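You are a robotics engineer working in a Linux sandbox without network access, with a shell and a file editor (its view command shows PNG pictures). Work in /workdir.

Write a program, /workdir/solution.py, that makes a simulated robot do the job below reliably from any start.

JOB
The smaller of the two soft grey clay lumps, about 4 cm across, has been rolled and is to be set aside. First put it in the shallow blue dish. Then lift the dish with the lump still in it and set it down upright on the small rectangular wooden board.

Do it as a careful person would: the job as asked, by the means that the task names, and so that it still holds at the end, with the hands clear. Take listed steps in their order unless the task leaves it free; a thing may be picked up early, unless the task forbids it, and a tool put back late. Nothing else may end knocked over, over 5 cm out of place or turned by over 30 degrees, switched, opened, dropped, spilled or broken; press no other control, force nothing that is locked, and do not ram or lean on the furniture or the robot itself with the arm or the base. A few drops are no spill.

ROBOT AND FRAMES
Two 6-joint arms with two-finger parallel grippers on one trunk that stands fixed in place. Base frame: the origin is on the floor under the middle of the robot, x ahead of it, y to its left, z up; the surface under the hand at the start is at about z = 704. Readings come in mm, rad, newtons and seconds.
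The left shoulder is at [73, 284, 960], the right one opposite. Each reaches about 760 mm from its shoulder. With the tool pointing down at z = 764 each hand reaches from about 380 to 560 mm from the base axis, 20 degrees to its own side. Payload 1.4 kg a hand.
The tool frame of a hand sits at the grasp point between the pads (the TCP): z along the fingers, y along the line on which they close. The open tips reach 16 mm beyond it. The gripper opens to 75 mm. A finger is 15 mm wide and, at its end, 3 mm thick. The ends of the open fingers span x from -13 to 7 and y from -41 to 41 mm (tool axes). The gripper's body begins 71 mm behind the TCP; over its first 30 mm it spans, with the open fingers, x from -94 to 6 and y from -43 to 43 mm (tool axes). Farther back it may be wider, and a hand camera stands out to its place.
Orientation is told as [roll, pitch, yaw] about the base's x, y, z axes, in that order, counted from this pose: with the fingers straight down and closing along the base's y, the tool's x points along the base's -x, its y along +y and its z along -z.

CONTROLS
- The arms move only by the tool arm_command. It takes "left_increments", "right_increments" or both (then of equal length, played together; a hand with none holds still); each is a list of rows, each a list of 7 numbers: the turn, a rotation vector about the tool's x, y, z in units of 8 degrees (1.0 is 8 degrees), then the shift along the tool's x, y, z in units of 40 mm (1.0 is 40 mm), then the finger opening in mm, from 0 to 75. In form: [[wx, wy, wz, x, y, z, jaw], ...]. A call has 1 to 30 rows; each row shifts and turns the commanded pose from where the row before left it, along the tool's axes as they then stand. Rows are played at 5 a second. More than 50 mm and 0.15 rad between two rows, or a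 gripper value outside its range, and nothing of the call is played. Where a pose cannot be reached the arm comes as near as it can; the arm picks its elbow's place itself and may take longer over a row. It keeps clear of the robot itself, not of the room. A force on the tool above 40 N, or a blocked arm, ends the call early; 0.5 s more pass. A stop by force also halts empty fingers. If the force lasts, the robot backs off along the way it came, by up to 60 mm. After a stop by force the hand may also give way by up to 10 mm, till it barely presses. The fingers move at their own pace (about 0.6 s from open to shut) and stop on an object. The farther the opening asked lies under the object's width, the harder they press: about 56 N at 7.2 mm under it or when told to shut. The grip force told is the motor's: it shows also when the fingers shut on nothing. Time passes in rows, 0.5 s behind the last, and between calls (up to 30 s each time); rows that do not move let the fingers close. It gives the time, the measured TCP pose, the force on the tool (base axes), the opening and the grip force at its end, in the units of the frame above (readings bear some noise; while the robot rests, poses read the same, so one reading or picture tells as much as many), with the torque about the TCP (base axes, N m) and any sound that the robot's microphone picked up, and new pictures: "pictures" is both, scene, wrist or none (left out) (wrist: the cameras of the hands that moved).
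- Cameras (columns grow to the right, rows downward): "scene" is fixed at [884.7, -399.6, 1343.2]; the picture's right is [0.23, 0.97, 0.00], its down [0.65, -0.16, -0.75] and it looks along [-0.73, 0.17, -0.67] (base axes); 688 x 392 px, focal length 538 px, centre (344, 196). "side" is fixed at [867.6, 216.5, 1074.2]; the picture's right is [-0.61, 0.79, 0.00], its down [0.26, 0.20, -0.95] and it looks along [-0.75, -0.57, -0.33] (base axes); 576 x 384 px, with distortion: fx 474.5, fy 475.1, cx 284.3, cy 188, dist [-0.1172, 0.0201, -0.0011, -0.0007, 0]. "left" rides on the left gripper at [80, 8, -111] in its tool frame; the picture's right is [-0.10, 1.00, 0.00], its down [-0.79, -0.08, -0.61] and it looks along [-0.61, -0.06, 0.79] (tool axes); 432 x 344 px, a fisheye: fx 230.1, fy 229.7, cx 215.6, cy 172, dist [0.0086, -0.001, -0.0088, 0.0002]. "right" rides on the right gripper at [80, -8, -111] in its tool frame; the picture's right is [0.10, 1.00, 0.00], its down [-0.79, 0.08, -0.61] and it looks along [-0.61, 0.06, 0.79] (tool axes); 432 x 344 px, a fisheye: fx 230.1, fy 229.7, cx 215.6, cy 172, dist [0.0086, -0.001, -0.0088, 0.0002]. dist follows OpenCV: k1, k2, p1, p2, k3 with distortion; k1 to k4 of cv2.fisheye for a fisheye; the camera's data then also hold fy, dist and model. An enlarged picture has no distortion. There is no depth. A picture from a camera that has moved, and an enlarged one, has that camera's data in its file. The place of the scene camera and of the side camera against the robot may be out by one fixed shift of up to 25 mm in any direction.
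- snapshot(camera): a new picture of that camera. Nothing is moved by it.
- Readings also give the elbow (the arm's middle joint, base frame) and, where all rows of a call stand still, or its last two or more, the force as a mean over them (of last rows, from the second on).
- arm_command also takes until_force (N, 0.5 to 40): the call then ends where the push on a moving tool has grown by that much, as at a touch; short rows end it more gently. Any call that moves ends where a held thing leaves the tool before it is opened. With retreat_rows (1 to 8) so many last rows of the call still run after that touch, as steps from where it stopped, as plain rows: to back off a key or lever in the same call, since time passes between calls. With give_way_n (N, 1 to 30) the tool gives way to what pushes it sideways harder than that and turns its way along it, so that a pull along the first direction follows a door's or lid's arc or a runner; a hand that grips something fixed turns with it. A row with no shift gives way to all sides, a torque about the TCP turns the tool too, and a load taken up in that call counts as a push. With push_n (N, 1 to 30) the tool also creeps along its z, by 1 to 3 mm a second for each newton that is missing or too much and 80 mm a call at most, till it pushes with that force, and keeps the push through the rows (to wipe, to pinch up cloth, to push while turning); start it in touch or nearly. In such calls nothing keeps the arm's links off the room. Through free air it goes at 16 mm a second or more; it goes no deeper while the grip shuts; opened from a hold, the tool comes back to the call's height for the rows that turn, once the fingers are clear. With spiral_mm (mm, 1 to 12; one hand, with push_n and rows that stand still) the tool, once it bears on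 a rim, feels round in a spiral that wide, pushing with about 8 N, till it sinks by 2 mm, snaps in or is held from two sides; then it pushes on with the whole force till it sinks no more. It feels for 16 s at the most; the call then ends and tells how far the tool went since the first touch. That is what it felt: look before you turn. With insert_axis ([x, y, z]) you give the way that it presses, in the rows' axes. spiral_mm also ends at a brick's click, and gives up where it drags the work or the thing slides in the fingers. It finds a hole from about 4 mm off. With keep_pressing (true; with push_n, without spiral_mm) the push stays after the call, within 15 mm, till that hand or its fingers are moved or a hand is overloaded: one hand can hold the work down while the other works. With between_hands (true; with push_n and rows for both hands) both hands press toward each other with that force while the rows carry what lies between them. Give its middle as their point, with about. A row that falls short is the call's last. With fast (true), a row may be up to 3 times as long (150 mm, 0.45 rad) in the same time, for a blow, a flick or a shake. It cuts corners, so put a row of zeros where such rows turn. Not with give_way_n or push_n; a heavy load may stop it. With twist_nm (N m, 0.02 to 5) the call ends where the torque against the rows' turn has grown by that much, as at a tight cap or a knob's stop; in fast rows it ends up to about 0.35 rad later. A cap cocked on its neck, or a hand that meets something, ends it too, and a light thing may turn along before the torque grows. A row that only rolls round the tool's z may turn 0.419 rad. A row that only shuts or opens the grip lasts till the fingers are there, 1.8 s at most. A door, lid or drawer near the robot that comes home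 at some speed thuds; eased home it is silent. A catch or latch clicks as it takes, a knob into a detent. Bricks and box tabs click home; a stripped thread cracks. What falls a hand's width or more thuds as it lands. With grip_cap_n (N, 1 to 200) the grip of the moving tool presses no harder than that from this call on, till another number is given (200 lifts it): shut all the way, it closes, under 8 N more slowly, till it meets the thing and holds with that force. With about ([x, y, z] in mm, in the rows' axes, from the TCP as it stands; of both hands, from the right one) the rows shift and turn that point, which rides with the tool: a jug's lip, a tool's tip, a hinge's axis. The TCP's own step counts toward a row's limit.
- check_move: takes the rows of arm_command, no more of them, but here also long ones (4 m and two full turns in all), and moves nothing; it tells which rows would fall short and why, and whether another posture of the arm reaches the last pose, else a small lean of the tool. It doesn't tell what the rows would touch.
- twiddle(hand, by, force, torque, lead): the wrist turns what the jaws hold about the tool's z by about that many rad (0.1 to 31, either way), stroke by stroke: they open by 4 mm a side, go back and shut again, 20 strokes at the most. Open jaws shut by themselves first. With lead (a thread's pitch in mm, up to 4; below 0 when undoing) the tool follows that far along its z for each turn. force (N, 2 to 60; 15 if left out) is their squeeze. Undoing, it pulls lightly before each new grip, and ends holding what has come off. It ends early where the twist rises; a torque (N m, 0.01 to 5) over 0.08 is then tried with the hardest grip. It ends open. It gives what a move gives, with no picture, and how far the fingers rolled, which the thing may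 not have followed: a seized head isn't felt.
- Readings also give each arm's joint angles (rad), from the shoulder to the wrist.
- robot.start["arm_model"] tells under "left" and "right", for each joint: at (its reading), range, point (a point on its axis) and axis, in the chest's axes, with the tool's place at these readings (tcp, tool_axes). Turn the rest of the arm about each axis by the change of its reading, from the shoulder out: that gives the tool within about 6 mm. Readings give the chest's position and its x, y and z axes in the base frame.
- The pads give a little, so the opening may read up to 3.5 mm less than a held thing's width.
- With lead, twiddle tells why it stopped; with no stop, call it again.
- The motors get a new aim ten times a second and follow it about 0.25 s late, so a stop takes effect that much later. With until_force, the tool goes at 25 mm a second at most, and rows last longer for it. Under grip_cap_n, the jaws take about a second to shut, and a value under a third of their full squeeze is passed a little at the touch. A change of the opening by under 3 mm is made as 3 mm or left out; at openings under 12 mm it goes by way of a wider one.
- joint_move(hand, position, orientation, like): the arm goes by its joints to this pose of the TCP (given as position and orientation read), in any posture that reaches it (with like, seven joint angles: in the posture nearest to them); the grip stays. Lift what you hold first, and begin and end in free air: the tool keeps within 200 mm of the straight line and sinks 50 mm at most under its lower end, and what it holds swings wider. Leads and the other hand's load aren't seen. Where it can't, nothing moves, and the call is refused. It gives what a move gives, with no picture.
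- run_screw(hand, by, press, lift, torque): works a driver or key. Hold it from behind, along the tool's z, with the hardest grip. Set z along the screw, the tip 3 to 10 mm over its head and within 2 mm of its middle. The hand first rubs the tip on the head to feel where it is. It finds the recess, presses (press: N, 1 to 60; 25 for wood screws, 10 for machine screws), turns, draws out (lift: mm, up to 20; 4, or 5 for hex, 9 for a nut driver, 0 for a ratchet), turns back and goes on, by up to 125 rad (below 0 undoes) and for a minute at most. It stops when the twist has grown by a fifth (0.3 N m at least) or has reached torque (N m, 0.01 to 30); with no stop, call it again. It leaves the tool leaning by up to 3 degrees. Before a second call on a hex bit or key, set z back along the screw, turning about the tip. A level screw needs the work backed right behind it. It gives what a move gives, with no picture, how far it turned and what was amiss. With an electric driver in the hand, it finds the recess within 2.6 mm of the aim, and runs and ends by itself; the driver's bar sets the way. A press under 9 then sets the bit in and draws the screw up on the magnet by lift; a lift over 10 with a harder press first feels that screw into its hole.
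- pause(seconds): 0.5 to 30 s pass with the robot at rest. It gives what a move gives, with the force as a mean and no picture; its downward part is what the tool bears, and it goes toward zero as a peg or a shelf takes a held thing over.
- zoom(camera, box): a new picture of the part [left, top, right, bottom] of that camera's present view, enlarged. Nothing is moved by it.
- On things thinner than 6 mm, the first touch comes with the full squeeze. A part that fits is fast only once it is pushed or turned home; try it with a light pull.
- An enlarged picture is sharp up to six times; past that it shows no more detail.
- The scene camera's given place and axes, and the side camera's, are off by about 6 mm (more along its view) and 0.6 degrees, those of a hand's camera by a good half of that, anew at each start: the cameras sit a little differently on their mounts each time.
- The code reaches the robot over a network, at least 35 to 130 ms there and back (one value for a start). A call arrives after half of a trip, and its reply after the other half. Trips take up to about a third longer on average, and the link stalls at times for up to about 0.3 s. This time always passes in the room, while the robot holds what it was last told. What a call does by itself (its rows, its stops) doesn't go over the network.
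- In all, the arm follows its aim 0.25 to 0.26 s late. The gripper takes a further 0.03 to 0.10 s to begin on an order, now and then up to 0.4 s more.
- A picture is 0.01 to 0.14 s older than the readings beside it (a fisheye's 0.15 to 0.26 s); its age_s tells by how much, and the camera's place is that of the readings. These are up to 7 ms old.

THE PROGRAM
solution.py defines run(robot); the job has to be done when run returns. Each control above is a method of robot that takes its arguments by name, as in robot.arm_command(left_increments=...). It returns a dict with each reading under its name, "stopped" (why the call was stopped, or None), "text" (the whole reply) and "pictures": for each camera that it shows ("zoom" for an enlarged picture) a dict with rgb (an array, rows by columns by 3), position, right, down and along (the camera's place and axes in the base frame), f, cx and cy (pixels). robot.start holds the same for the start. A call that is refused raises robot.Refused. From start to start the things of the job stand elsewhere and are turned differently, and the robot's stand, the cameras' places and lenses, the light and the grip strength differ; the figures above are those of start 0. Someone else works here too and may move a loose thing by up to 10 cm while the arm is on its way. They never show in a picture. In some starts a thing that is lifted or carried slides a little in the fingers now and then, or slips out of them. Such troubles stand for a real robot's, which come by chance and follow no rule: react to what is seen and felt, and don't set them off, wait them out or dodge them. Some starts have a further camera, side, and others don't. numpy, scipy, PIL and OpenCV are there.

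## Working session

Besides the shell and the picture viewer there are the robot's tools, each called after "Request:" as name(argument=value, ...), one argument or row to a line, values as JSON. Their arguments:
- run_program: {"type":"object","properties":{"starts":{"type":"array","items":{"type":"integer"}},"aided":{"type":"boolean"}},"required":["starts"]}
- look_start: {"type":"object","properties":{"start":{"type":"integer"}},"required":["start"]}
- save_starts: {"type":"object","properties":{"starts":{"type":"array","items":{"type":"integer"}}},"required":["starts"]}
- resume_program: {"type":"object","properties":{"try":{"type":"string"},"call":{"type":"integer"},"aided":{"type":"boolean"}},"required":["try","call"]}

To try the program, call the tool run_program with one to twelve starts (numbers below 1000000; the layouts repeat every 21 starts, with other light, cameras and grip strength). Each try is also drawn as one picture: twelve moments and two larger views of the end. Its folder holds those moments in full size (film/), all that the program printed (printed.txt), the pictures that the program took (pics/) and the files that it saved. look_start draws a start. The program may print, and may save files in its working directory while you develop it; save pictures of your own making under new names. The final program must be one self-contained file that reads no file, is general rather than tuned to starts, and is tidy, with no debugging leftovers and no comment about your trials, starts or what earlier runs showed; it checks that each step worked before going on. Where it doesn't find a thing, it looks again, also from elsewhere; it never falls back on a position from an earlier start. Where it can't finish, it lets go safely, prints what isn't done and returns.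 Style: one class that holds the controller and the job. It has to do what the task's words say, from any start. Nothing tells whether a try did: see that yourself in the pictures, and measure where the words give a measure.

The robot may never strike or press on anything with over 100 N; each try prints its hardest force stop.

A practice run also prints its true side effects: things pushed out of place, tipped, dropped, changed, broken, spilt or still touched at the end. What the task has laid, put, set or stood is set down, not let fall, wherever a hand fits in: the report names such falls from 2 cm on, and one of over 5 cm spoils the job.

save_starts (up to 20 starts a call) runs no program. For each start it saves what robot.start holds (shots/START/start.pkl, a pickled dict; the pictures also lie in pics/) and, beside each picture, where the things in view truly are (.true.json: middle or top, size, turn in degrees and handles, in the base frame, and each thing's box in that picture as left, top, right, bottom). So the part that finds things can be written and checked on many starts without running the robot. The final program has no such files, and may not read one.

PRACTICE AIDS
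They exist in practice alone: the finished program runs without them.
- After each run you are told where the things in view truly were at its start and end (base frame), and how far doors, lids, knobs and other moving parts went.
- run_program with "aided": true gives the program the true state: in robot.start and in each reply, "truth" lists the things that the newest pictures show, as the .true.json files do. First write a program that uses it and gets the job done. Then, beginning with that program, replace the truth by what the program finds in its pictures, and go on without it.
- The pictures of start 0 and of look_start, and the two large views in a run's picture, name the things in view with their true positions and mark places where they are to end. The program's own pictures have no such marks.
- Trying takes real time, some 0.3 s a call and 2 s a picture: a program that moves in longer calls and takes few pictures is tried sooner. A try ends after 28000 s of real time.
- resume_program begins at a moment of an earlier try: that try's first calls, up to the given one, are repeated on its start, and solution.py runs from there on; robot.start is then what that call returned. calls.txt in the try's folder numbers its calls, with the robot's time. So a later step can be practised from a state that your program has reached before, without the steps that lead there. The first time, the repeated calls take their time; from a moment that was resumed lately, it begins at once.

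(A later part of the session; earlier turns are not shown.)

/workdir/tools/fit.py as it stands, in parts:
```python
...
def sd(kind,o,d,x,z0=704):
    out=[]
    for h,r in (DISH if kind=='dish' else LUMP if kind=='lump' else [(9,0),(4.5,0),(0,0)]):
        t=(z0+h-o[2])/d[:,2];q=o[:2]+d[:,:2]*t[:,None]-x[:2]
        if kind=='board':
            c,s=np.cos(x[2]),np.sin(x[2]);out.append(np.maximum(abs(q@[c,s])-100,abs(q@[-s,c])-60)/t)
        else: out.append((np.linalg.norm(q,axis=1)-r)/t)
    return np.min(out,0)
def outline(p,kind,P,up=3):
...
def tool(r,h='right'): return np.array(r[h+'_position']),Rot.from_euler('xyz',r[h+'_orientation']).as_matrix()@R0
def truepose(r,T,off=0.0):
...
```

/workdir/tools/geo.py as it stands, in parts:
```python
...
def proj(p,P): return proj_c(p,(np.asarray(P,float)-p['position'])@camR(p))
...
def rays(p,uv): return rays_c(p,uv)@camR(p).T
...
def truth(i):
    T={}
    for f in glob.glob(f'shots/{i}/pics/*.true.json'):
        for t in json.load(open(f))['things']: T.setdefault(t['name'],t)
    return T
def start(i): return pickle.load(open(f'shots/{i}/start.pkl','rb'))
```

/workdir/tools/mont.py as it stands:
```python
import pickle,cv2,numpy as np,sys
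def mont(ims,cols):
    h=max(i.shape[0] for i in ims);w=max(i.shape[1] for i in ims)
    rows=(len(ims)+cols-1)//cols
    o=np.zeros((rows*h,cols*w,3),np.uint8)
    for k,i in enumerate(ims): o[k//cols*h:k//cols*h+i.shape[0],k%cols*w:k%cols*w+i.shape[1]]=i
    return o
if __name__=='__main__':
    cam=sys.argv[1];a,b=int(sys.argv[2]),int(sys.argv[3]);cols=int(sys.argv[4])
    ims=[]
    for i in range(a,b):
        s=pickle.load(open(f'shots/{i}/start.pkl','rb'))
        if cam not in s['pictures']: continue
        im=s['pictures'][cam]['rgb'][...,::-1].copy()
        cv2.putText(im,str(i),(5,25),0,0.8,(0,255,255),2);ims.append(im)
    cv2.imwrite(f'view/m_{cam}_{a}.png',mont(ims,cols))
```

```bash
cd /workdir; cat > tools/errmodel.py <<'E'
from fit import *
import sys
np.set_printoptions(suppress=True,linewidth=200)
J=[0,1,3,4,5,6]
def chain(M,q):
    R=np.eye(3);t=np.zeros(3);ax=[];pt=[]
    for j in J:
        a=np.array(M['axis'][j]);a=a/np.linalg.norm(a);p=np.array(M['point'][j])
        ax.append(R@a);pt.append(R@p+t+[0,0,960])
        Q=Rot.from_rotvec(a*(q[j]-M['at'][j])).as_matrix();t=R@(p-Q@p)+t;R=R@Q
    return np.array(ax),np.array(pt),R@M['tcp']+t+[0,0,960]
def load(path,i):
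    L=pickle.load(open(path,'rb'));T=truth(i%21);M=L[0][1]['arm_model']['right'];V=[]
    for t,r in L:
        for th in r.get('truth',[]):
            n=th['name']
            if n in('small ware board','blue pinch pot','small clay lump'):
                if np.linalg.norm(np.array(th['centre'])-T[n]['centre'])>2: print('  moved',n,'by',t,r.get('clock'),'hand',r.get('right_position'),T[n]['centre'],th['centre'])
                T[n]=th
        if 'right' not in r['pictures']: continue
        p=r['pictures']['right'];obs=[]
        for k,n in(('board','small ware board'),('dish','blue pinch pot'),('lump','small clay lump')):
            c=outline(p,k,T[n]['centre'])
            if c is not None and len(c)>20: obs.append((k,c[::max(1,len(c)//60)],np.array([*T[n]['centre'][:2],np.radians(T[n].get('yaw',0))])))
        ax,pt,tcp=chain(M,r['right_joint angles'])
        V.append(dict(tag=t,p=p,obs=[(k,rays(p,c),x) for k,c,x in obs],tool=tool(r),ax=ax,pt=pt,fk=tcp))
    return V
def err(v,x):
    tp,tR=v['tool'];w=x[:6]@v['ax'];t=x[:6]@np.cross(v['ax'],tp-v['pt'])
    return w,t
def vres(v,x,n):
    tp,tR=v['tool'];w,t=err(v,x);w=w+n[:3];t=t+n[3:];Q=Rot.from_rotvec(w).as_matrix()
    o=tp+t+Q@(v['p']['position']-tp+tR@x[9:12]);Q=Q@Rot.from_rotvec(tR@x[6:9]).as_matrix()
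    return np.concatenate([sd(k,o,d@Q.T,y)*230*(0.3 if k=='lump' else 1) for k,d,y in v['obs']])
if __name__=='__main__':
  for path,i in(('runs/003_start0',0),('runs/004_start4',4),('runs/004_start6',6),('runs/004_start12',12),('runs/004_start13',13)):
    V=load(path+'/log.pkl',i)
    sg=np.array([.1]*6+[.006]*3+[2.5]*3)
    x=np.zeros(12)
    for loss,fs in(('soft_l1',2),('cauchy',.7)):
        x=least_squares(lambda x:np.concatenate([vres(v,x,np.zeros(6)) for v in V]+[x/sg*3]),x,x_scale=sg,loss=loss,f_scale=fs).x
    print(path,'joints',np.degrees(x[:6]).round(1),'mount',np.degrees(x[6:9]).round(2),x[9:].round(1),'fk err',np.abs([v['fk']-v['tool'][0] for v in V]).max().round(1))
    N=[]
    for v in V:
        sn=np.array([.015]*3+[3]*3);s=least_squares(lambda n:np.concatenate([vres(v,x,n),n/sn*1.5]),np.zeros(6),x_scale=sn,loss='cauchy',f_scale=.7)
        N.append([*np.degrees(s.x[:3]),*s.x[3:]])
        if i in(4,6): w,t=err(v,x);print(f"   {v['tag']:8}",np.degrees(w).round(1),t.round(1),'resid',np.degrees(s.x[:3]).round(1),s.x[3:].round(1),np.median(abs(vres(v,x,np.zeros(6)))).round(2),''.join(k[0][0] for k in v['obs']))
    print('   rms',np.sqrt(np.mean(np.square(N),0)).round(2))
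E
python3 tools/errmodel.py
```

```text
runs/003_start0 joints [ -0.7   0.3   0.5   2.8  -3.2 -20.4] mount [-0.03  0.33 21.02] [-25.7  33.6  -6.4] fk err 0.5
   rms [1.02 1.81 0.35 5.37 7.65 6.56]
  moved blue pinch pot by g 26.3 hand [395.4, -228.4, 791.1] [462.0, -180.0, 720.0] [465.0, -126.0, 720.0]
runs/004_start4 joints [-0.6  0.2  0.2 -1.5 -0.7  2.6] mount [ 0.22 -0.65 -0.  ] [ 2.7  4.7 -6.4] fk err 0.7
   start    [ 0.3 -1.2 -3.2] [ 5.   0.1 -2.9] resid [ 0.2 -0.2 -0.3] [ 1.9 -1.1 -1.4] 0.55 bdl
   look     [ 0.5 -1.2 -3.2] [ 4.9 -0.6 -3.3] resid [ 0.1 -2.  -0.4] [-7.   1.6 -6.6] 0.67 bdl
   fingers  [ 0.1 -1.3 -3.2] [ 3.  -1.6 -3.2] resid [ 0.1  0.1 -0. ] [ 0.3  0.3 -0.4] 0.36 bd
   a        [ 1.  -2.1 -2.8] [ 3.4 -1.2 -2.7] resid [-0.1 -0.2 -0. ] [-0.  -0.2  0.2] 0.36 b
   b        [ 1.1 -2.1 -2.8] [ 3.2 -1.2 -2.6] resid [-0.   0.1  0.1] [0.4 0.  0.1] 0.63 b
   c        [ 0.5 -0.4 -3. ] [ 2.3 -3.2 -2. ] resid [ 0.  -0.3  0.5] [ 0.7  0.2 -0.7] 0.51 bdl
   d        [ 0.4 -1.2 -3.2] [ 1.9 -2.1 -3.2] resid [-0.1 -0.9  0.1] [ 0.1  7.8 -7. ] 0.51 bdl
   e        [ 0.  -1.3 -3.2] [ 4.8 -3.7 -3. ] resid [0.  0.1 0.6] [-0.3  0.   0.1] 0.73 b
   f        [ 0.9 -0.9 -3.2] [ 4.3  1.3 -3.1] resid [-1.7 -1.3 -1.1] [-1.   6.7 -7.4] 0.65 bdl
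   g        [ 1.3 -0.9 -3.1] [ 4.6  1.3 -1.9] resid [ 0.2 -2.2  0. ] [-1.7  3.1 -3.9] 0.98 bdl
   h        [ 2.  -1.3 -2.8] [ 4.6  1.4 -3.2] resid [0.2 0.1 0. ] [-0.4  0.7 -0.5] 1.1 d
   i        [ 2.1 -1.2 -2.8] [ 4.   1.3 -3.2] resid [ 3.6 -0.1 -0. ] [ 0.5 -4.3 -0.6] 0.31 d
   j        [ 1.5 -0.6 -3. ] [ 4.3  0.8 -1.9] resid [-0.1  0.  -0. ] [ 13.6  10.3 -29. ] 1.3 d
   look     [ 0.5 -1.2 -3.2] [ 4.9 -0.6 -3.2] resid [-0.1 -2.8 -0. ] [-8.9  1.8 -4.5] 0.5 bdl
   rms [1.07 1.17 0.38 4.79 4.2  8.56]
runs/004_start6 joints [ 0.2 -1.1  2.5 -4.8  0.9 -0.1] mount [-0.17  1.02 -0.01] [  0.9   3.2 -11.2] fk err 0.5
   start    [-0.7 -3.5  0.3] [ 9.1 -1.4 -9.1] resid [ 0.2 -0.4 -0.1] [-1.1 -1.  -0.6] 0.3 bdl
   look     [-0.7 -3.4  0.3] [ 8.4 -1.2 -7. ] resid [-0.  -0.2  0.3] [-1.2  0.   0.1] 0.44 bdl
   fingers  [-1.9 -3.   0.3] [ 5.2 -3.5 -4.8] resid [-0.7 -0.1  0.1] [ 1.4  0.5 -1.9] 0.2 bl
   a        [-0.9 -3.4  0.1] [ 5.2 -1.4 -0.7] resid [-0.2  0.1  0.1] [ 0.  -0.5  0.5] 1.75 b
   b        [-0.9 -3.4  0.1] [ 4.9 -1.4  0.5] resid [0.  0.1 0.1] [ 4.3  0.1 -0.1] 0.21 b
   c        [-2.6 -2.5  0.3] [ 4.9 -4.7 -4.6] resid [ 1.2 -1.5 -0.1] [ 3.6 -2.2 -8.3] 0.97 bdl
   d        [-1.  -3.4  0.3] [ 7.1 -1.5 -3.4] resid [-0.1 -0.1 -0.8] [ 1.   2.2 -0.5] 0.39 bl
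   e        [-2.2 -2.7  0.3] [ 5.8 -4.2 -5.2] resid [0.  0.  0.7] [-5.8  0.   0. ] 6.65 b
   f        [ 0.4 -3.5  0.3] [ 7.2  1.1 -6.3] resid [-0.3 -0.2 -0.4] [-1.4  2.2  0.3] 0.84 bdl
   g        [ 0.4 -3.5  0.2] [ 6.   0.5 -2.7] resid [-0.9 -0.4 -0.3] [ 2.2  4.9 -8. ] 0.84 bdl
   h        [ 1.8 -3.   0.2] [ 7.1  5.6 -3. ] resid [0.  0.1 0. ] [ 0.6 -0.1 -1.2] 0.42 d
   i        [ 1.9 -2.9  0.2] [ 6.4  5.4 -2. ] resid [0.1 0.2 0. ] [ 0.9 -0.2 -0.3] 0.44 d
   j        [ 1.4 -3.2  0.1] [ 6.7  3.6 -1.6] resid [ 4.6 -0.1  0. ] [ 1.4 -2.9 -0.1] 3.52 d
   look     [-0.7 -3.4  0.3] [ 8.3 -1.2 -7. ] resid [-0.3 -0.1  0.1] [-0.4 -0.  -0.3] 0.41 bdl
   rms [1.3  0.43 0.33 2.41 1.86 3.14]
  moved small ware board by b 10.0 hand [396.1, -289.6, 763.7] [375.0, -336.0, 708.0] [409.0, -286.0, 708.0]
runs/004_start12 joints [-2.9  1.1 -2.   6.3  1.  47.9] mount [ -1.04  -2.17 -52.71] [-54.7 -74.   10.1] fk err 0.6
   rms [0.74 1.2  0.58 8.26 2.69 3.02]
  moved small ware board by b 10.9 hand [397.6, -373.5, 764.2] [375.0, -419.0, 708.0] [324.0, -358.0, 708.0]
  moved small ware board by c 13.2 hand [395.2, -464.4, 801.8] [324.0, -358.0, 708.0] [318.0, -352.0, 708.0]Traceback (most recent call last):
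  File "/workdir/tools/errmodel.py", line 41, in <module>
    x=least_squares(lambda x:np.concatenate([vres(v,x,np.zeros(6)) for v in V]+[x/sg*3]),x,x_scale=sg,loss=loss,f_scale=fs).x
      ~~~~~~~~~~~~~^^^^^^^^^^^^^^^^^^^^^^^^^^^^^^^^^^^^^^^^^^^^^^^^^^^^^^^^^^^^^^^^^^^^^^^^^^^^^^^^^^^^^^^^^^^^^^^^^^^^^^^^
    return func(*args, **kwargs)
    vector_fun = VectorFunction(
        fun_wrapped,
    ...<6 lines>...
        workers=workers
    )
    self._update_fun()
    ~~~~~~~~~~~~~~~~^^
    self.f = self.fun_wrapped(xp_copy(self.x))
             ~~~~~~~~~~~~~~~~^^^^^^^^^^^^^^^^^
    return np.atleast_1d(self.fun(x))
                         ~~~~~~~~^^^
    return self.f(x, *self.args, **self.kwargs)
           ~~~~~~^^^^^^^^^^^^^^^^^^^^^^^^^^^^^^
  File "/workdir/tools/errmodel.py", line 41, in <lambda>
    x=least_squares(lambda x:np.concatenate([vres(v,x,np.zeros(6)) for v in V]+[x/sg*3]),x,x_scale=sg,loss=loss,f_scale=fs).x
                                             ~~~~^^^^^^^^^^^^^^^^^
  File "/workdir/tools/errmodel.py", line 34, in vres
    return np.concatenate([sd(k,o,d@Q.T,y)*230*(0.3 if k=='lump' else 1) for k,d,y in v['obs']])
           ~~~~~~~~~~~~~~^^^^^^^^^^^^^^^^^^^^^^^^^^^^^^^^^^^^^^^^^^^^^^^^^^^^^^^^^^^^^^^^^^^^^^^
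ValueError: need at least one array to concatenate
```

```bash
cd /workdir
python3 - <<'E'
import sys; sys.path.insert(0,'tools')
from fit import *
np.set_printoptions(suppress=True,linewidth=200,precision=2)
S={}
for i in range(40):
    s=start(i);T=truth(i)
    for c in('right','scene'):
        p=dict(s['pictures'][c])
        if c=='right':
            e,_,_=truepose(s,T);Q=Rot.from_rotvec(e[:3]).as_matrix();tp,_=tool(s)
            p['position']=tp+e[3:]+Q@(p['position']-tp)
            for k in('right','down','along'):p[k]=Q@p[k]
        def samp(P):
            u=np.int32(proj(p,P).round());H,W=p['rgb'].shape[:2];u=u[(u>=0).all(1)&(u[:,0]<W)&(u[:,1]<H)]
            return p['rgb'][u[:,1],u[:,0]].astype(float)
        g=np.random.default_rng(0).uniform(-1,1,(300,3))*[1,1,0]
        L,D,B=[np.array(T[n]['centre']) for n in('small clay lump','blue pinch pot','small ware board')]
        tab=np.median(samp(L+[0,-70,-10]+g*[40,25,0]),0)
        lu=samp(L+g*12);lu=np.median(lu[lu[:,0]>=np.median(lu[:,0])],0)
        di=samp(D+[0,0,10]+g*22);bo=samp(B+g*[45,80,0]);w=bo[:,0]-bo[:,2]
        S.setdefault(c,[]).append([*tab,*lu,*np.median(di,0),*np.median(bo[w>=np.percentile(w,75)],0),*np.median(bo[w<=np.percentile(w,25)],0)])
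for c,v in S.items():
    v=np.array(v);print(c,'  table | lump | dish | tan | white')
    for n,f in(('min',np.min),('med',np.median),('max',np.max)): print(n,f(v,0).round())
    v=v.reshape(-1,5,3);ch=(v[...,2]-v[...,0])/(v[...,2]+v[...,0])
    for n,f in(('min',np.min),('med',np.median),('max',np.max)): print(n,'chroma',f(ch,0),'rel',f(ch-ch[:,:1],0),'R ratio',f(v[...,0]/v[:,:1,0],0))
E
```

```text
right   table | lump | dish | tan | white
min [ 24.  25.  25.  82.  77.  64.  45.  57.  56. 112.  90.  53.  67.  63.  62.]
med [ 44.  42.  46. 139. 126. 114.  68.  98. 117. 154. 122.  78. 175. 158. 140.]
max [ 59.  58.  62. 180. 166. 151.  86. 131. 165. 209. 160. 102. 236. 211. 182.]
min chroma [-0.06 -0.19 -0.01 -0.4  -0.18] rel [ 0.   -0.15 -0.03 -0.4  -0.17] R ratio [1.   2.61 1.13 2.89 1.91]
med chroma [ 0.03 -0.11  0.28 -0.33 -0.1 ] rel [ 0.   -0.13  0.26 -0.36 -0.13] R ratio [1.   3.23 1.53 3.52 4.06]
max chroma [ 0.12 -0.02  0.38 -0.26 -0.04] rel [ 0.   -0.11  0.3  -0.33 -0.07] R ratio [1.   3.63 2.28 5.97 6.74]
scene   table | lump | dish | tan | white
min [ 37.  36.  37.  63.  64.  67.  53.  76.  85. 149. 114.  66. 176. 156. 135.]
med [ 60.  59.  62. 173. 164. 143.  75. 111. 136. 202. 162. 105. 234. 222. 201.]
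max [ 92.  87.  85. 255. 255. 225. 193. 217. 237. 254. 235. 155. 255. 255. 254.]
min chroma [-0.09 -0.19  0.1  -0.39 -0.14] rel [ 0.   -0.14  0.03 -0.38 -0.14] R ratio [1.   1.   0.76 2.44 2.74]
med chroma [ 0.01 -0.1   0.29 -0.31 -0.07] rel [ 0.   -0.12  0.27 -0.32 -0.1 ] R ratio [1.   2.99 1.3  3.28 3.7 ]
max chroma [ 0.11  0.03  0.37 -0.23 -0.  ] rel [ 0.    0.    0.38 -0.22  0.01] R ratio [1.   3.77 3.22 5.51 6.35]
```

```bash
cd /workdir; mkdir -p dev; cat > dev/vis.py <<'E'
import cv2
import numpy as np
from scipy.optimize import least_squares
from scipy.spatial.transform import Rotation

TABLE = 704.0
PLAN_X, PLAN_Y, PLAN_Z = (120, 700), (-720, 280), TABLE + 15
DISH_RINGS = np.array([(30, 47), (26, 45.8), (21, 44), (16, 42), (11, 39), (5, 35.2), (0, 32)], float)
LUMP_RINGS = np.array([(2, 17.5), (7, 19), (12, 18.5), (17, 16), (21, 12.5), (24, 8), (26, 3)], float)
BOARD_HALF, BOARD_HEIGHT = np.array([100.0, 60.0]), 9.0
TOOL_DOWN = np.diag([-1.0, 1.0, -1.0])

class Vis:
    @staticmethod
    def project(cam, points):
        x, y, z = np.moveaxis((points - cam["origin"]) @ cam["axes"], -1, 0)
        r = np.hypot(x, y) + 1e-9
        angle = np.arctan2(r, z)
        if cam.get("model") == "fisheye":
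            bent = angle * np.polyval([*cam["dist"][::-1], 1.0], np.minimum(angle, 1.3) ** 2)
            a, b = bent * x / r, bent * y / r
            ahead = angle < 1.05
        else:
            ahead = angle < 0.9
            a, b = x / np.maximum(z, 1.0), y / np.maximum(z, 1.0)
            if "dist" in cam:
                k1, k2, p1, p2, k3 = cam["dist"]
                r2 = a * a + b * b
                gain = 1 + r2 * (k1 + r2 * (k2 + r2 * k3))
                a, b = (a * gain + 2 * p1 * a * b + p2 * (r2 + 2 * a * a),
                        b * gain + 2 * p2 * a * b + p1 * (r2 + 2 * b * b))
        pixels = np.stack([cam["f"] * a + cam["cx"], cam.get("fy", cam["f"]) * b + cam["cy"]], -1) - 0.5
        return pixels, ahead

    def hand_mask(self, cam):
        mask = np.zeros(cam["rgb"].shape[:2], np.uint8)
        position, axes = cam["tool"]
        half = cam["width"] / 2
        parts = [[(x, side * (half + y), z) for z, xs, ys in ((19, (-8, 9), (-3, 6)), (-40, (-40, 10), (-3, 22)), (-75, (-60, 12), (-3, 40)))
                  for x in xs for y in ys] for side in (-1, 1)]
        parts.append([(x, y, z) for x in (-96, 12) for y in (-half - 40, 0, half + 40) for z in (-64, -130)])
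        for part in parts:
            pixels, _ = self.project(cam, position + np.array(part) @ axes.T)
            cv2.fillConvexPoly(mask, cv2.convexHull(np.int32(pixels.round())), 1)
        return mask

    def plan_view(self, cam):
        x, y = np.meshgrid(np.arange(*PLAN_X), np.arange(*PLAN_Y), indexing="ij")
        pixels, ahead = self.project(cam, np.dstack([x, y, np.full(x.shape, PLAN_Z)]))
        pixels = pixels.astype(np.float32)
        free = np.ones(cam["rgb"].shape[:2], np.uint8)
        if "tool" in cam:
            free -= self.hand_mask(cam)
        free[[0, -1]] = free[:, [0, -1]] = 0
        seen = ahead & (cv2.remap(free, pixels, None, cv2.INTER_NEAREST) > 0)
        rgb = cv2.remap(cam["rgb"].astype(np.float32), pixels, None, cv2.INTER_LINEAR)
        rgb = cv2.GaussianBlur(rgb, (0, 0), 0.7) + 1.0
        near = seen & (x > 220) & (x < 500) & (y > -520) & (y < 100)
        sample = rgb[near if near.sum() > 5000 else seen]
        if not len(sample):
            return rgb, seen
        sample = sample[:: 1 + len(sample) // 20000]
        level = sample.sum(1)
        table = np.median(sample[level < 1.6 * np.percentile(level, 25)], axis=0)
        return rgb / table, seen

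    @staticmethod
    def gap(kind, shape, origin, rays, base=TABLE):
        rings = {"dish": DISH_RINGS, "lump": LUMP_RINGS, "board": np.array([(BOARD_HEIGHT, 0), (2, 0)])}[kind]
        reach = (base + rings[:, :1] - origin[2]) / rays[:, 2]
        dx = origin[0] + rays[:, 0] * reach - shape[0]
        dy = origin[1] + rays[:, 1] * reach - shape[1]
        if kind == "board":
            c, s = np.cos(shape[2]), np.sin(shape[2])
            return np.maximum(abs(dx * c + dy * s) - BOARD_HALF[0], abs(dy * c - dx * s) - BOARD_HALF[1]).min(0)
        r2 = dx * dx + dy * dy + 1e-9
        oval = (shape[2] * (dx * dx - dy * dy) + shape[3] * 2 * dx * dy) / r2
        return (np.sqrt(r2) - rings[:, 1:] * (1 + oval)).min(0)

    @staticmethod
    def disc(radius):
        return cv2.getStructuringElement(cv2.MORPH_ELLIPSE, (2 * radius + 1,) * 2)

    def blobs(self, mask, signal, clear, least):
        mask = cv2.morphologyEx(mask.astype(np.uint8), cv2.MORPH_OPEN, self.disc(2))
        found = []
        for contour in cv2.findContours(mask, cv2.RETR_EXTERNAL, cv2.CHAIN_APPROX_NONE)[0]:
            hull = cv2.convexHull(contour)
            if cv2.contourArea(contour) < least:
                continue
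            points = contour[:, 0].astype(np.float32)
            along = np.roll(points, -5, 0) - np.roll(points, 5, 0)
            normal = np.c_[-along[:, 1], along[:, 0]] / (np.linalg.norm(along, axis=1, keepdims=True) + 1e-6)
            keep = slice(None, None, 1 + len(points) // 120)
            points, normal = points[keep], normal[keep]
            steps = np.arange(-6, 7.1, 0.5, dtype=np.float32)
            probes = (points[:, None] + steps[:, None] * normal[:, None]).astype(np.float32)
            profile = cv2.remap(signal, probes, None, cv2.INTER_LINEAR)
            inner, outer = profile[:, :7].mean(1, keepdims=True), profile[:, -5:].mean(1, keepdims=True)
            share = np.clip((profile - outer) / np.maximum(inner - outer, 0.1), 0, 1)
            share = np.clip(2.5 * share - 0.75, 0, 1)
            edge = points + normal * (steps[0] - 0.25 + 0.5 * share.sum(1, keepdims=True))
            good = cv2.remap(clear.astype(np.uint8), probes, None, cv2.INTER_NEAREST)[:, -5:].all(1)
            good &= np.array([cv2.pointPolygonTest(hull, (float(u), float(v)), True) < 4 for u, v in points])
            found.append({"contour": contour, "area": cv2.contourArea(contour), "free": good.mean(),
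                          "edge": edge[good][:, ::-1] + [PLAN_X[0], PLAN_Y[0]],
                          "all": points[:, ::-1] + [PLAN_X[0], PLAN_Y[0]]})
        return found

    def fit_blob(self, kind, blob, cam):
        origin = cam["origin"]
        rays = np.c_[blob["edge"], np.full(len(blob["edge"]), PLAN_Z)] - origin
        every = np.c_[blob["all"], np.full(len(blob["all"]), PLAN_Z)] - origin
        if len(rays) < 12:
            return None
        (cx, cy), sides, turn = cv2.minAreaRect(blob["all"].astype(np.float32))
        turn = np.radians(turn + (90 if sides[0] < sides[1] else 0))
        guesses = [turn, turn + np.pi / 2] if kind == "board" else [0.0]
        def misfit(v):
            shape = v[:3] if kind == "board" else [*v[:2], 0, 0]
            out = np.maximum(self.gap(kind, shape, origin, every, TABLE + v[3]) - 3, 0)
            return np.r_[self.gap(kind, shape, origin, rays, TABLE + v[3]), out, np.full(8, v[3] / 12)]
        fit = min((least_squares(misfit, [cx, cy, g, 0], loss="soft_l1", x_scale=[1, 1, 0.01, 2], max_nfev=25) for g in guesses), key=lambda f: f.cost)
        inlier = abs(fit.fun[:len(rays)]) < {"lump": 4.5, "dish": 4, "board": 5}[kind]
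        shape = fit.x[:3] if kind == "board" else np.r_[fit.x[:2], 0, 0]
        return {"kind": kind, "shape": shape, "rays": rays[inlier] @ cam["axes"], "lift": fit.x[3],
                "score": blob["free"] * inlier.mean(), "fit": inlier.mean(), "area": blob["area"], "blob": blob}

    def detect(self, cam):
        rgb, seen = self.plan_view(cam)
        red, green, blue = cv2.split(rgb.astype(np.float32))
        chroma = (blue - red) / (blue + red)
        is_blue = seen & (chroma > 0.11) & (blue > 1.25) & (green > 1.1 * red) & (blue > 0.95 * green)
        is_pale = seen & (chroma < -0.04) & (red > 1.75) & (red > 0.97 * green)
        is_tan = is_pale & (chroma < -0.22)
        is_table = seen & (red < 1.75) & (abs(chroma) < 0.12) & (green < 1.18 * red)
        found = {"lump": [], "dish": [], "board": []}
        for blob in self.blobs(is_blue, blue - red, is_table | is_pale, 1500):
            if blob["area"] < 14000:
                found["dish"].append(self.fit_blob("dish", blob, cam))
        for blob in self.blobs(is_pale, red, is_table, 400):
            region = cv2.drawContours(np.zeros(seen.shape, np.uint8), [blob["contour"]], -1, 1, -1) > 0
            if is_tan[region].mean() > 0.15 and 3000 < blob["area"] < 36000:
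                found["board"].append(self.fit_blob("board", blob, cam))
        for blob in self.blobs(is_pale, red, is_table | is_blue, 400):
            if blob["area"] < 2600:
                found["lump"].append(self.fit_blob("lump", blob, cam))
        self.dbg = (rgb, seen, is_blue, is_pale, is_table)
        return {kind: sorted((c for c in fits if c), key=lambda c: -c["score"]) for kind, fits in found.items()}

    def camera(self, reply, name):
        cam = dict(reply["pictures"][name])
        cam["origin"] = np.array(cam["position"], float)
        cam["axes"] = np.array([cam["right"], cam["down"], cam["along"]], float).T
        if name in ("left", "right"):
            cam["tool"] = (np.array(reply[name + "_position"]), Rotation.from_euler("xyz", reply[name + "_orientation"]).as_matrix() @ TOOL_DOWN)
            cam["width"] = reply[name + "_width"]
        return cam
E
python3 - <<'E'
import sys,time; sys.path[:0]=['tools','dev']
from geo import *
from mont import mont
from vis import *
v=Vis();N={'lump':'small clay lump','dish':'blue pinch pot','board':'small ware board'}
St={}
t0=time.time()
for i in range(40):
    s=start(i);T=truth(i)
    for c in('right','left','scene','side'):
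        f=v.detect(v.camera(s,c))
        for k in N:
            d=[(np.linalg.norm(x['shape'][:2]-T[N[k]]['centre'][:2]),x) for x in f[k]]
            good=[(e,x) for e,x in d if e<70];bad=[(e,x) for e,x in d if e>=70]
            St.setdefault((c,k),[]).append((good[0][1]['score'] if good else 0,bad[0][1]['score'] if bad else 0,good[0][0] if good else np.nan,good[0][1]['lift'] if good else np.nan,good[0][1]['fit'] if good else np.nan))
print(time.time()-t0)
for k,a in St.items():
    a=np.array(a);print(k,'score pct',np.percentile(a[:,0],[0,10,25,50]).round(2),'false',np.sort(a[:,1])[-4:].round(2),'err',np.nanpercentile(a[:,2],[50,90,100]).round(),'lift',np.nanpercentile(a[:,3],[0,50,100]).round(),'low',np.where(a[:,0]<.5)[0][:8] if k[0] in('right','scene') else '')
L=pickle.load(open('runs/003_start0/log.pkl','rb'));ims=[]
for t,r in L:
    if t in('L780','D790','Broll2'):
        cam=v.camera(r,'right');im=cam['rgb'][...,::-1].copy();m=v.hand_mask(cam)
        im=cv2.resize(cv2.convertScaleAbs(im,alpha=1.5),None,fx=1.4,fy=1.4);m=cv2.resize(m,None,fx=1.4,fy=1.4)
        cv2.drawContours(im,cv2.findContours(m,0,1)[0],-1,(0,0,255),1)
        for k,fs in v.detect(cam).items():
            for x in fs:
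                for u in v.project(cam,cam['origin']+x['rays']@cam['axes'].T)[0]: cv2.circle(im,tuple(np.int32(u*1.4+.7)),0,(0,255,0),-1)
        ims.append(im)
cv2.imwrite('view/a.png',mont(ims,3))
E
```

```text
21.17363452911377
('right', 'lump') score pct [0.37 0.69 0.8  0.91] false [0.75 0.75 0.76 0.77] err [17. 34. 39.] lift [ 7. 27. 42.] low [18 26]
('right', 'dish') score pct [0.   0.53 0.59 0.76] false [0.   0.   0.   0.12] err [20. 30. 44.] lift [-9. 18. 44.] low [23 25 34]
('right', 'board') score pct [0.59 0.74 0.81 0.91] false [0.37 0.39 0.42 0.6 ] err [14. 22. 29.] lift [-20.  -1.  18.] low []
('left', 'lump') score pct [0.   0.63 0.82 1.  ] false [0.46 0.47 0.65 0.72] err [15. 25. 32.] lift [ 8. 30. 60.] low 
('left', 'dish') score pct [0.   0.   0.58 0.65] false [0. 0. 0. 0.] err [14. 20. 31.] lift [-9. 14. 39.] low 
('left', 'board') score pct [0.   0.54 0.65 0.75] false [0.13 0.14 0.14 0.71] err [10. 23. 30.] lift [-20.   6.  40.] low 
('scene', 'lump') score pct [0.37 0.67 0.72 0.77] false [0.8  0.83 0.84 0.94] err [23. 37. 56.] lift [-28.  13.  38.] low [26]
('scene', 'dish') score pct [0.57 0.7  0.76 0.82] false [0.   0.   0.   0.35] err [18. 33. 39.] lift [-11.   7.  39.] low []
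('scene', 'board') score pct [0.   0.19 0.54 0.79] false [0.41 0.43 0.43 0.46] err [10. 17. 30.] lift [-51. -17.  -2.] low [ 0  1  2  3  4 10 17 18]
('side', 'lump') score pct [0.   0.   0.58 0.73] false [0.9  0.9  0.99 0.99] err [36. 57. 67.] lift [-5.  7. 19.] low 
('side', 'dish') score pct [0.   0.6  0.66 0.76] false [0.68 0.71 0.88 0.97] err [24. 45. 50.] lift [-11.  -0.  16.] low 
('side', 'board') score pct [0.   0.61 0.64 0.7 ] false [0.29 0.3  0.37 0.53] err [ 7. 14. 30.] lift [-21. -14.   1.] low 
```

View /workdir/view/a.png

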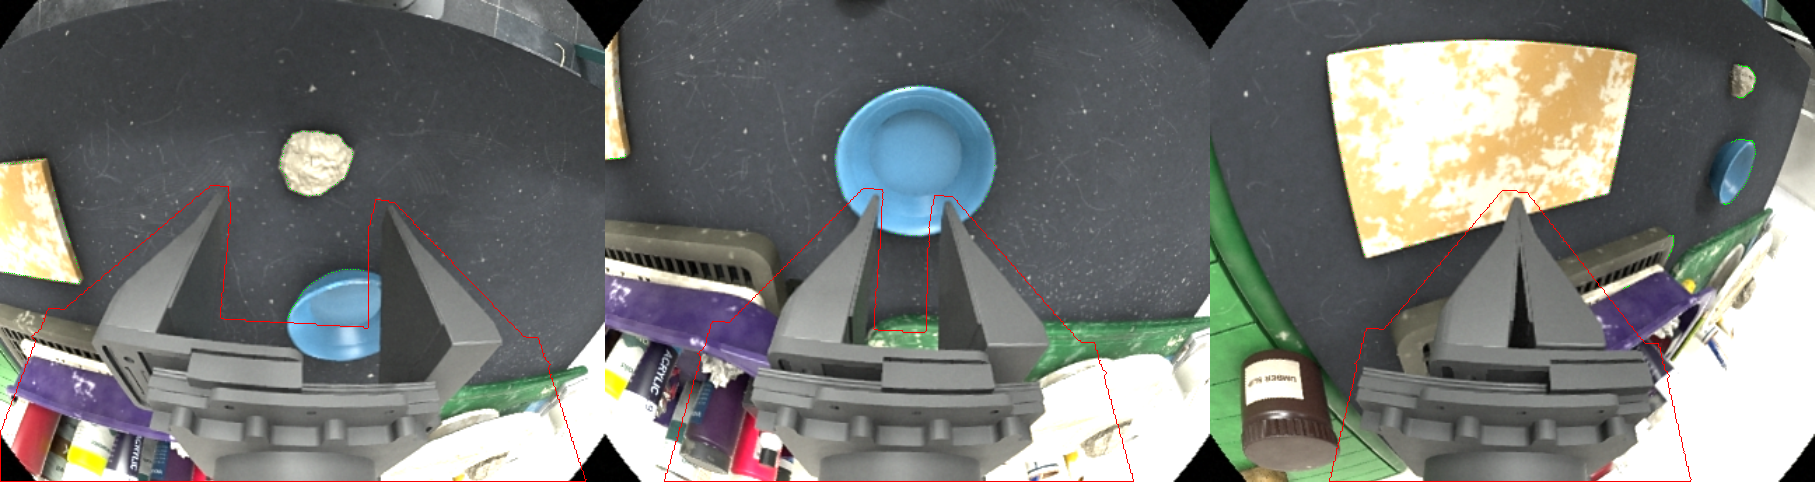

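```bash
cd /workdir; python3 - <<'E'
s=open('dev/vis.py').read()
s=s.replace("def gap(kind, shape, origin, rays, base=TABLE):","def gap(kind, shape, origin, rays, base=TABLE, scale=1.0):")
s=s.replace("- BOARD_HALF[0], abs(dy * c - dx * s) - BOARD_HALF[1])","- scale * BOARD_HALF[0], abs(dy * c - dx * s) - scale * BOARD_HALF[1])")
s=s.replace("rings[:, 1:] * (1 + oval)","rings[:, 1:] * (scale + oval)")
s=s.replace("TABLE + v[3]) - 3","TABLE, 1 + v[3]) - 3").replace("rays, TABLE + v[3]), out, np.full(8, v[3] / 12)]","rays, TABLE, 1 + v[3]), out, np.full(20, v[3] / 0.06)]")
s=s.replace("x_scale=[1, 1, 0.01, 2]","x_scale=[1, 1, 0.01, 0.02]").replace('"lift": fit.x[3]','"lift": 100*fit.x[3]')
open('dev/vis.py','w').write(s)
E
cat > tools/stat1.py <<'E'
import sys,time; sys.path[:0]=['tools','dev']
from geo import *
from vis import *
v=Vis();N={'lump':'small clay lump','dish':'blue pinch pot','board':'small ware board'}
St={}
for i in range(40):
    s=start(i);T=truth(i)
    for c in('right','scene','side'):
        f=v.detect(v.camera(s,c))
        for k in N:
            d=[(np.linalg.norm(x['shape'][:2]-T[N[k]]['centre'][:2]),x) for x in f[k]]
            good=[(e,x) for e,x in d if e<70];bad=[(e,x) for e,x in d if e>=70]
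            St.setdefault((c,k),[]).append((good[0][1]['score'] if good else 0,bad[0][1]['score'] if bad else 0,good[0][0] if good else np.nan,good[0][1]['lift'] if good else np.nan,good[0][1]['fit'] if good else np.nan,good[0][1]['blob']['free'] if good else np.nan))
for k,a in St.items():
    a=np.array(a);print(k,'score',np.percentile(a[:,0],[0,10,25,50]).round(2),'false',np.sort(a[:,1])[-3:].round(2),'err',np.nanpercentile(a[:,2],[50,90,100]).round(),'scale',np.nanpercentile(a[:,3],[0,50,100]).round(),'fit/free',np.nanmedian(a[:,4:],0).round(2))
E
python3 tools/stat1.py
cat > tools/errmodel.py <<'E'
import sys; sys.path[:0]=['tools','dev']
from geo import *
from vis import *
np.set_printoptions(suppress=True,linewidth=200)
vv=Vis();N={'lump':'small clay lump','dish':'blue pinch pot','board':'small ware board'}
J=[0,1,3,4,5,6]
def chain(M,q):
    R=np.eye(3);t=np.zeros(3);ax=[];pt=[]
    for j in J:
        a=np.array(M['axis'][j]);a=a/np.linalg.norm(a);p=np.array(M['point'][j])
        ax.append(R@a);pt.append(R@p+t+[0,0,960])
        Q=Rot.from_rotvec(a*(q[j]-M['at'][j])).as_matrix();t=R@(p-Q@p)+t;R=R@Q
    return np.array(ax),np.array(pt),R@M['tcp']+t+[0,0,960]
def load(path,i):
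    L=pickle.load(open(path,'rb'));T=truth(i%21);M=L[0][1]['arm_model']['right'];V=[]
    for t,r in L:
        mv=False
        for th in r.get('truth',[]):
            n=th['name']
            if n in N.values():
                mv|=np.linalg.norm(np.array(th['centre'])-T[n]['centre'])>2
                T[n]=th
        if 'right' not in r['pictures'] or mv: continue
        cam=vv.camera(r,'right');f=vv.detect(cam);obs=[]
        for k,n in N.items():
            y=np.radians(T[n].get('yaw',0))
            for x in f[k]:
                if np.linalg.norm(x['shape'][:2]-T[n]['centre'][:2])<50 and x['fit']>.6 and x['score']>.25:
                    obs.append((k,x['rays'],np.array([*T[n]['centre'][:2],y]) if k=='board' else np.array([*T[n]['centre'][:2],*(np.array([np.cos(2*y),np.sin(2*y)])*(.027 if k=='dish' else 0))])));break
        ax,pt,tcp=chain(M,r['right_joint angles'])
        if obs: V.append(dict(tag=t,cam=cam,obs=obs,ax=ax,pt=pt,q=r['right_joint angles']))
    return V
def rob(r,c=2): return np.sign(r)*c*np.sqrt(np.log1p((r/c)**2))
SIG={'board':(.7,16),'dish':(1,8),'lump':(2,4)}
def err(v,x):
    tp,tR=v['cam']['tool'];w=x[:6]@v['ax'];t=x[:6]@np.cross(v['ax'],tp-v['pt'])
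    return w,t
def vres(v,x,n):
    tp,tR=v['cam']['tool'];w,t=err(v,x);w=w+n[:3];t=t+n[3:];Q=Rot.from_rotvec(w).as_matrix()
    o=tp+t+Q@(v['cam']['origin']-tp+tR@x[9:12]);Q=Q@Rot.from_rotvec(tR@x[6:9]).as_matrix()@v['cam']['axes']
    return np.concatenate([rob(vv.gap(k,y,o,d@Q.T)/SIG[k][0])*np.sqrt(SIG[k][1]/len(d)) for k,d,y in v['obs']])
if __name__=='__main__':
  for path,i in(('runs/003_start0',0),('runs/004_start4',4),('runs/004_start6',6),('runs/004_start12',12),('runs/004_start13',13)):
    V=load(path+'/log.pkl',i)
    sg=np.array([.1]*6+[.005]*3+[2]*3)
    x=least_squares(lambda x:np.concatenate([vres(v,x,np.zeros(6)) for v in V]+[x/sg]),np.zeros(12),x_scale=sg).x
    print(path,'joints',np.degrees(x[:6]).round(1),'mount',np.degrees(x[6:9]).round(2),x[9:].round(1))
    Nn=[]
    for v in V:
        sn=np.array([.02]*3+[4]*3);s=least_squares(lambda n:np.concatenate([vres(v,x,n),n/sn]),np.zeros(6),x_scale=sn)
        Nn.append([*np.degrees(s.x[:3]),*s.x[3:]])
        if i in(0,6): w,t=err(v,x);print(f"   {v['tag']:8}",np.degrees(w).round(1),t.round(1),'resid',np.degrees(s.x[:3]).round(1),s.x[3:].round(1),np.sum(vres(v,x,np.zeros(6))**2).round(),np.sum(vres(v,x,s.x)**2).round(),''.join(k[0][0] for k in v['obs']))
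    print('   rms',np.sqrt(np.mean(np.square(Nn),0)).round(2))
E
python3 tools/errmodel.py
```

```text
('right', 'lump') score [0.37 0.69 0.8  0.91] false [0.67 0.71 0.74] err [17. 27. 35.] scale [ 1.  8. 12.] fit/free [1.   0.91]
('right', 'dish') score [0.   0.53 0.59 0.76] false [0.   0.   0.23] err [17. 37. 44.] scale [-3.  6. 22.] fit/free [1.   0.79]
('right', 'board') score [0.63 0.74 0.81 0.91] false [0.37 0.38 0.47] err [14. 29. 34.] scale [-6. -0.  6.] fit/free [1.   0.91]
('scene', 'lump') score [0.37 0.67 0.72 0.76] false [0.67 0.7  0.82] err [12. 24. 36.] scale [-6.  4.  8.] fit/free [1.   0.79]
('scene', 'dish') score [0.57 0.7  0.76 0.82] false [0.   0.   0.23] err [11. 23. 38.] scale [-2.  1.  5.] fit/free [1.   0.82]
('scene', 'board') score [0.   0.2  0.54 0.79] false [0.41 0.46 0.57] err [12. 26. 32.] scale [-8. -2. 28.] fit/free [1.   0.82]
('side', 'lump') score [0.4  0.67 0.72 0.75] false [0.84 0.86 0.89] err [23. 36. 54.] scale [-3.  3. 12.] fit/free [0.98 0.76]
('side', 'dish') score [0.44 0.63 0.67 0.76] false [0.39 0.39 0.62] err [22. 36. 55.] scale [-4.  0.  5.] fit/free [1.   0.76]
('side', 'board') score [0.41 0.61 0.64 0.7 ] false [0.28 0.29 0.37] err [26. 45. 50.] scale [-6. -4. 24.] fit/free [1.   0.73]
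runs/003_start0 joints [-1.9  2.1 -3.6  4.7 -2.4 -0.7] mount [-0.13  0.25  0.09] [-3.7 -0.   5.3]
   start    [ 3.   2.4 -1.2] [-3.1 -2.   7. ] resid [-0.2  0.4 -0. ] [ 4.2  9.2 -1. ] 203.0 19.0 ldb
   look     [ 2.2  3.2 -1.2] [-2.3 -3.5  6.9] resid [-0.6  0.6 -0.3] [ 2.9  4.5 -0.3] 47.0 20.0 ldb
   still    [ 2.2  3.2 -1.2] [-2.3 -3.5  6.9] resid [-0.6  0.5 -0.3] [ 2.9  4.5 -0.3] 49.0 22.0 ldb
   look2    [ 2.2  3.2 -1.2] [-0.8 -3.5  5.6] resid [-0.6  0.6 -0.3] [1.2 3.5 0.9] 44.0 17.0 ldb
   look3    [ 2.2  3.2 -1.3] [-2.1 -3.4  7. ] resid [-0.6  0.6 -0.3] [ 3.1  4.4 -1. ] 52.0 22.0 ldb
   look4    [ 1.6  3.5 -1.2] [-1.  -4.1  6.5] resid [-0.9  0.7 -0.5] [ 2.1  2.8 -0.3] 85.0 17.0 ldb
   look5    [ 2.2  3.2 -1.3] [-2.1 -3.4  7. ] resid [-0.6  0.6 -0.1] [ 3.1  5.9 -0.6] 83.0 23.0 ldb
   yaw45    [ 1.9  3.4 -1.3] [-1.7 -3.5  5.2] resid [-0.5  0.3 -0.2] [ 1.4  1.4 -0.9] 39.0 22.0 ldb
   yaw90    [ 1.7  3.5 -1.3] [-1.7 -3.3  4. ] resid [-0.1 -0.2 -0.5] [ 0.4 -0.6 -1.3] 69.0 11.0 ldb
   yaw-45   [ 2.5  3.  -1.3] [-1.1 -3.1  7.4] resid [-0.7  0.8  0.2] [ 1.5  8.3 -0.9] 125.0 17.0 ldb
   roll25   [ 2.8  2.4 -1.5] [ 0.9 -3.7  9. ] resid [-0.4  0.5  0. ] [ 1.3  4.9 -0.1] 68.0 17.0 ldb
   L830     [ 0.5  3.9 -1.3] [ 1.6 -3.4  5.1] resid [-1.   0.7 -0.4] [ 0.6 -3.1  3.4] 157.0 20.0 ldb
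   L780     [ 0.5  3.9 -1.2] [ 2.1 -3.3  3.4] resid [-0.9  0.7 -0.2] [-1.  -4.4  6.2] 221.0 14.0 ldb
   L780y    [-0.2  3.9 -1.3] [ 1.7 -3.3  0.7] resid [-1.  -0.2 -0.6] [ 3.2 -6.9 -1.2] 90.0 8.0 ld
   L830b    [ 0.5  3.9 -1.3] [ 1.6 -3.4  5. ] resid [-0.7  0.4  0.1] [ 0.6 -2.3  3.4] 176.0 18.0 ldb
   D830     [ 0.7  3.8 -1.2] [-0.8 -9.3  2.3] resid [-0.5 -0.2 -0.1] [ 1.9  0.5 -1.5] 15.0 5.0 d
   D790     [ 0.7  3.8 -1.2] [-0.5 -9.3  1.8] resid [-0.5 -0.2 -0. ] [1.7 0.2 0.4] 14.0 3.0 d
   Droll    [ 1.6  3.3 -1.1] [ 2.  -7.5  3.2] resid [-0.8  0.9 -0.1] [ 0.2  2.9 -1.2] 14.0 4.0 d
   Droll2   [ 1.6  3.3 -1.1] [ 1.9 -7.5  4.2] resid [-0.7  0.9 -0.1] [ 0.2  3.1 -3.5] 20.0 5.0 d
   Broll    [ 3.6  1.  -1.9] [-4.7 -3.7  5.7] resid [ 1.  -0.3  0.2] [9.3 7.4 4.4] 264.0 2.0 b
   Broll2   [ 3.6  1.  -1.9] [-4.6 -3.8  4.6] resid [0.8 0.2 0.1] [10.9  8.7  5.9] 274.0 1.0 b
   rms [0.68 0.55 0.26 3.72 4.99 2.58]
runs/004_start4 joints [-0.3 -0.3  0.8 -1.7 -0.3  3. ] mount [-0.2  -0.86 -0.05] [ 3.1  1.5 -3.3]
   rms [0.52 0.48 0.27 1.27 1.85 1.8 ]
runs/004_start6 joints [ 0.6 -1.1  1.6 -2.8  1.   0.1] mount [-0.53 -0.62  0.16] [ 2.8 -2.4 -1.1]
   start    [-0.8 -2.4  0.5] [ 4.7 -0.2 -4.2] resid [-0.4 -0.5 -0.2] [-2.2  3.7  0.3] 49.0 29.0 ldb
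   look     [-0.8 -2.4  0.5] [ 4.7  0.8 -2.2] resid [-0.4 -0.1 -0. ] [-0.6  3.1 -0.7] 45.0 21.0 ldb
   fingers  [-1.6 -2.   0.5] [ 4.1 -0.9 -0.9] resid [-0.1 -0.6  0.2] [-0.7 -1.4 -0.7] 23.0 2.0 b
   a        [-0.9 -2.4  0.3] [4.  1.  2.1] resid [ 0.3  0.2 -0.2] [ 0.3 -1.4  0.7] 11.0 0.0 b
   b        [-0.9 -2.4  0.2] [4.  1.  2.8] resid [ 0.4  0.2 -0. ] [ 0.5 -1.1  0.4] 7.0 1.0 b
   c        [-2.  -1.5  0.5] [ 4.  -1.2 -0.7] resid [-0.5 -0.6  0.1] [-1.3 -3.   0.2] 80.0 1.0 b
   d        [-1.  -2.3  0.5] [4.9 0.9 0.5] resid [-0.7 -0.8 -0.2] [-1.8  3.5 -1.3] 27.0 3.0 lb
   e        [-1.8 -1.8  0.5] [ 4.5 -1.  -0.9] resid [0.4 0.3 0.2] [-2.2 -3.8 -1. ] 104.0 1.0 b
   f        [-0.  -2.5  0.5] [ 3.8  2.  -1.9] resid [-0.9 -0.6 -0.7] [-0.1  7.2 -2.6] 80.0 14.0 ldb
   g        [-0.  -2.5  0.3] [3.5 1.9 0.3] resid [-0.6 -0.1 -0.5] [ 1.2  6.  -1. ] 83.0 20.0 ldb
   h        [ 1.1 -2.3  0.4] [2.8 5.2 1.2] resid [ 0.9  0.6 -0. ] [ 0.8  0.4 -6. ] 36.0 5.0 d
   i        [ 1.2 -2.3  0.4] [2.6 5.7 2. ] resid [1.  0.8 0.1] [ 1.2  0.1 -4.8] 34.0 3.0 d
   j        [ 0.7 -2.4  0.3] [2.9 4.3 1.7] resid [ 1.1  0.1 -0. ] [ 1.6  2.8 -5.2] 29.0 4.0 d
   look     [-0.8 -2.4  0.5] [ 4.6  0.8 -2.2] resid [-0.5 -0.1 -0.2] [-0.1  2.4 -1. ] 34.0 20.0 ldb
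   rms [0.65 0.46 0.28 1.26 3.45 2.66]
runs/004_start12 joints [-1.4  2.5 -2.9  3.7 -1.9 -3.1] mount [ 1.35  0.92 -0.08] [-0.2  2.9 -4.7]
   rms [0.47 0.38 0.31 2.11 7.05 2.41]
runs/004_start13 joints [ 0.4  3.  -2.2  2.4  2.5  5. ] mount [0.24 1.02 0.13] [-5.6 -1.4 -9.2]
   rms [0.48 0.54 0.18 2.76 5.06 1.26]
```

```bash
cd /workdir; python3 - <<'E'
import sys; sys.path[:0]=['tools','dev']
from errmodel import *
from mont import mont
V=load('runs/003_start0/log.pkl',0);ims=[]
for v in (V[0],V[11]):
    sn=np.array([.1]*3+[20]*3);x=np.zeros(12)
    s=least_squares(lambda n:np.concatenate([vres(v,x,n),n/sn]),np.r_[.04,.05,-.02,0,0,0],x_scale=sn);print(np.degrees(s.x[:3]).round(1),s.x[3:].round(1))
    cam=dict(v['cam']);tp,tR=cam['tool'];Q=Rot.from_rotvec(s.x[:3]).as_matrix()
    cam['origin']=tp+s.x[3:]+Q@(cam['origin']-tp);cam['axes']=Q@cam['axes']
    K=8;im=cv2.resize(cam['rgb'][...,::-1],None,fx=K,fy=K,interpolation=cv2.INTER_CUBIC);im=cv2.convertScaleAbs(im,alpha=1.2)
    for k,d,y in v['obs']:
        g=vv.gap(k,y,cam['origin'],d@cam['axes'].T);print(k,np.percentile(g,[5,25,50,75,95]).round(1))
        U=vv.project(cam,cam['origin']+d@cam['axes'].T)[0]*K+(K-1)/2
        for u in U: cv2.circle(im,tuple(np.int32(u)),1,(0,255,0),-1)
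        a=np.linspace(0,6.28,80)
        if k=='board':
            t=np.linspace(-1,1,40)[:,None];P=np.vstack([np.c_[t*60,t*0+100],np.c_[t*60,t*0-100],np.c_[t*0+60,t*100],np.c_[t*0-60,t*100]])+y[:2];P=np.c_[P,np.full(len(P),713)]
        else:
            R=DISH_RINGS[[0,3,6]] if k=='dish' else LUMP_RINGS[[1,4]]
            P=np.vstack([np.c_[y[0]+r*np.cos(a),y[1]+r*np.sin(a),704+h+0*a] for h,r in R])
        for u in vv.project(cam,P)[0]*K+(K-1)/2: cv2.circle(im,tuple(np.int32(u)),1,(0,0,255),-1)
        c=np.int32(U.max(0) if k=='board' else U.mean(0))-([120,120] if k=='board' else [0,0]);ims.append(im[max(0,c[1]-220):c[1]+220,max(0,c[0]-250):c[0]+250].copy())
cv2.imwrite('view/a.png',mont(ims,3))
E
```

```text
[ 2.9  3.4 -1.4] [5.4 8.  0.9]
lump [-0.6  0.9  2.2  2.8  3.3]
dish [-0.7  0.2  0.9  1.8  2.5]
board [-0.7 -0.2  0.   0.2  0.4]
[-0.4  5.2 -1.8] [ 6.  -6.1  3.1]
lump [-2.  -0.7  2.9  4.5  7.8]
dish [-0.4  0.   0.4  0.6  1.2]
board [-0.7 -0.2 -0.   0.2  0.7]
```

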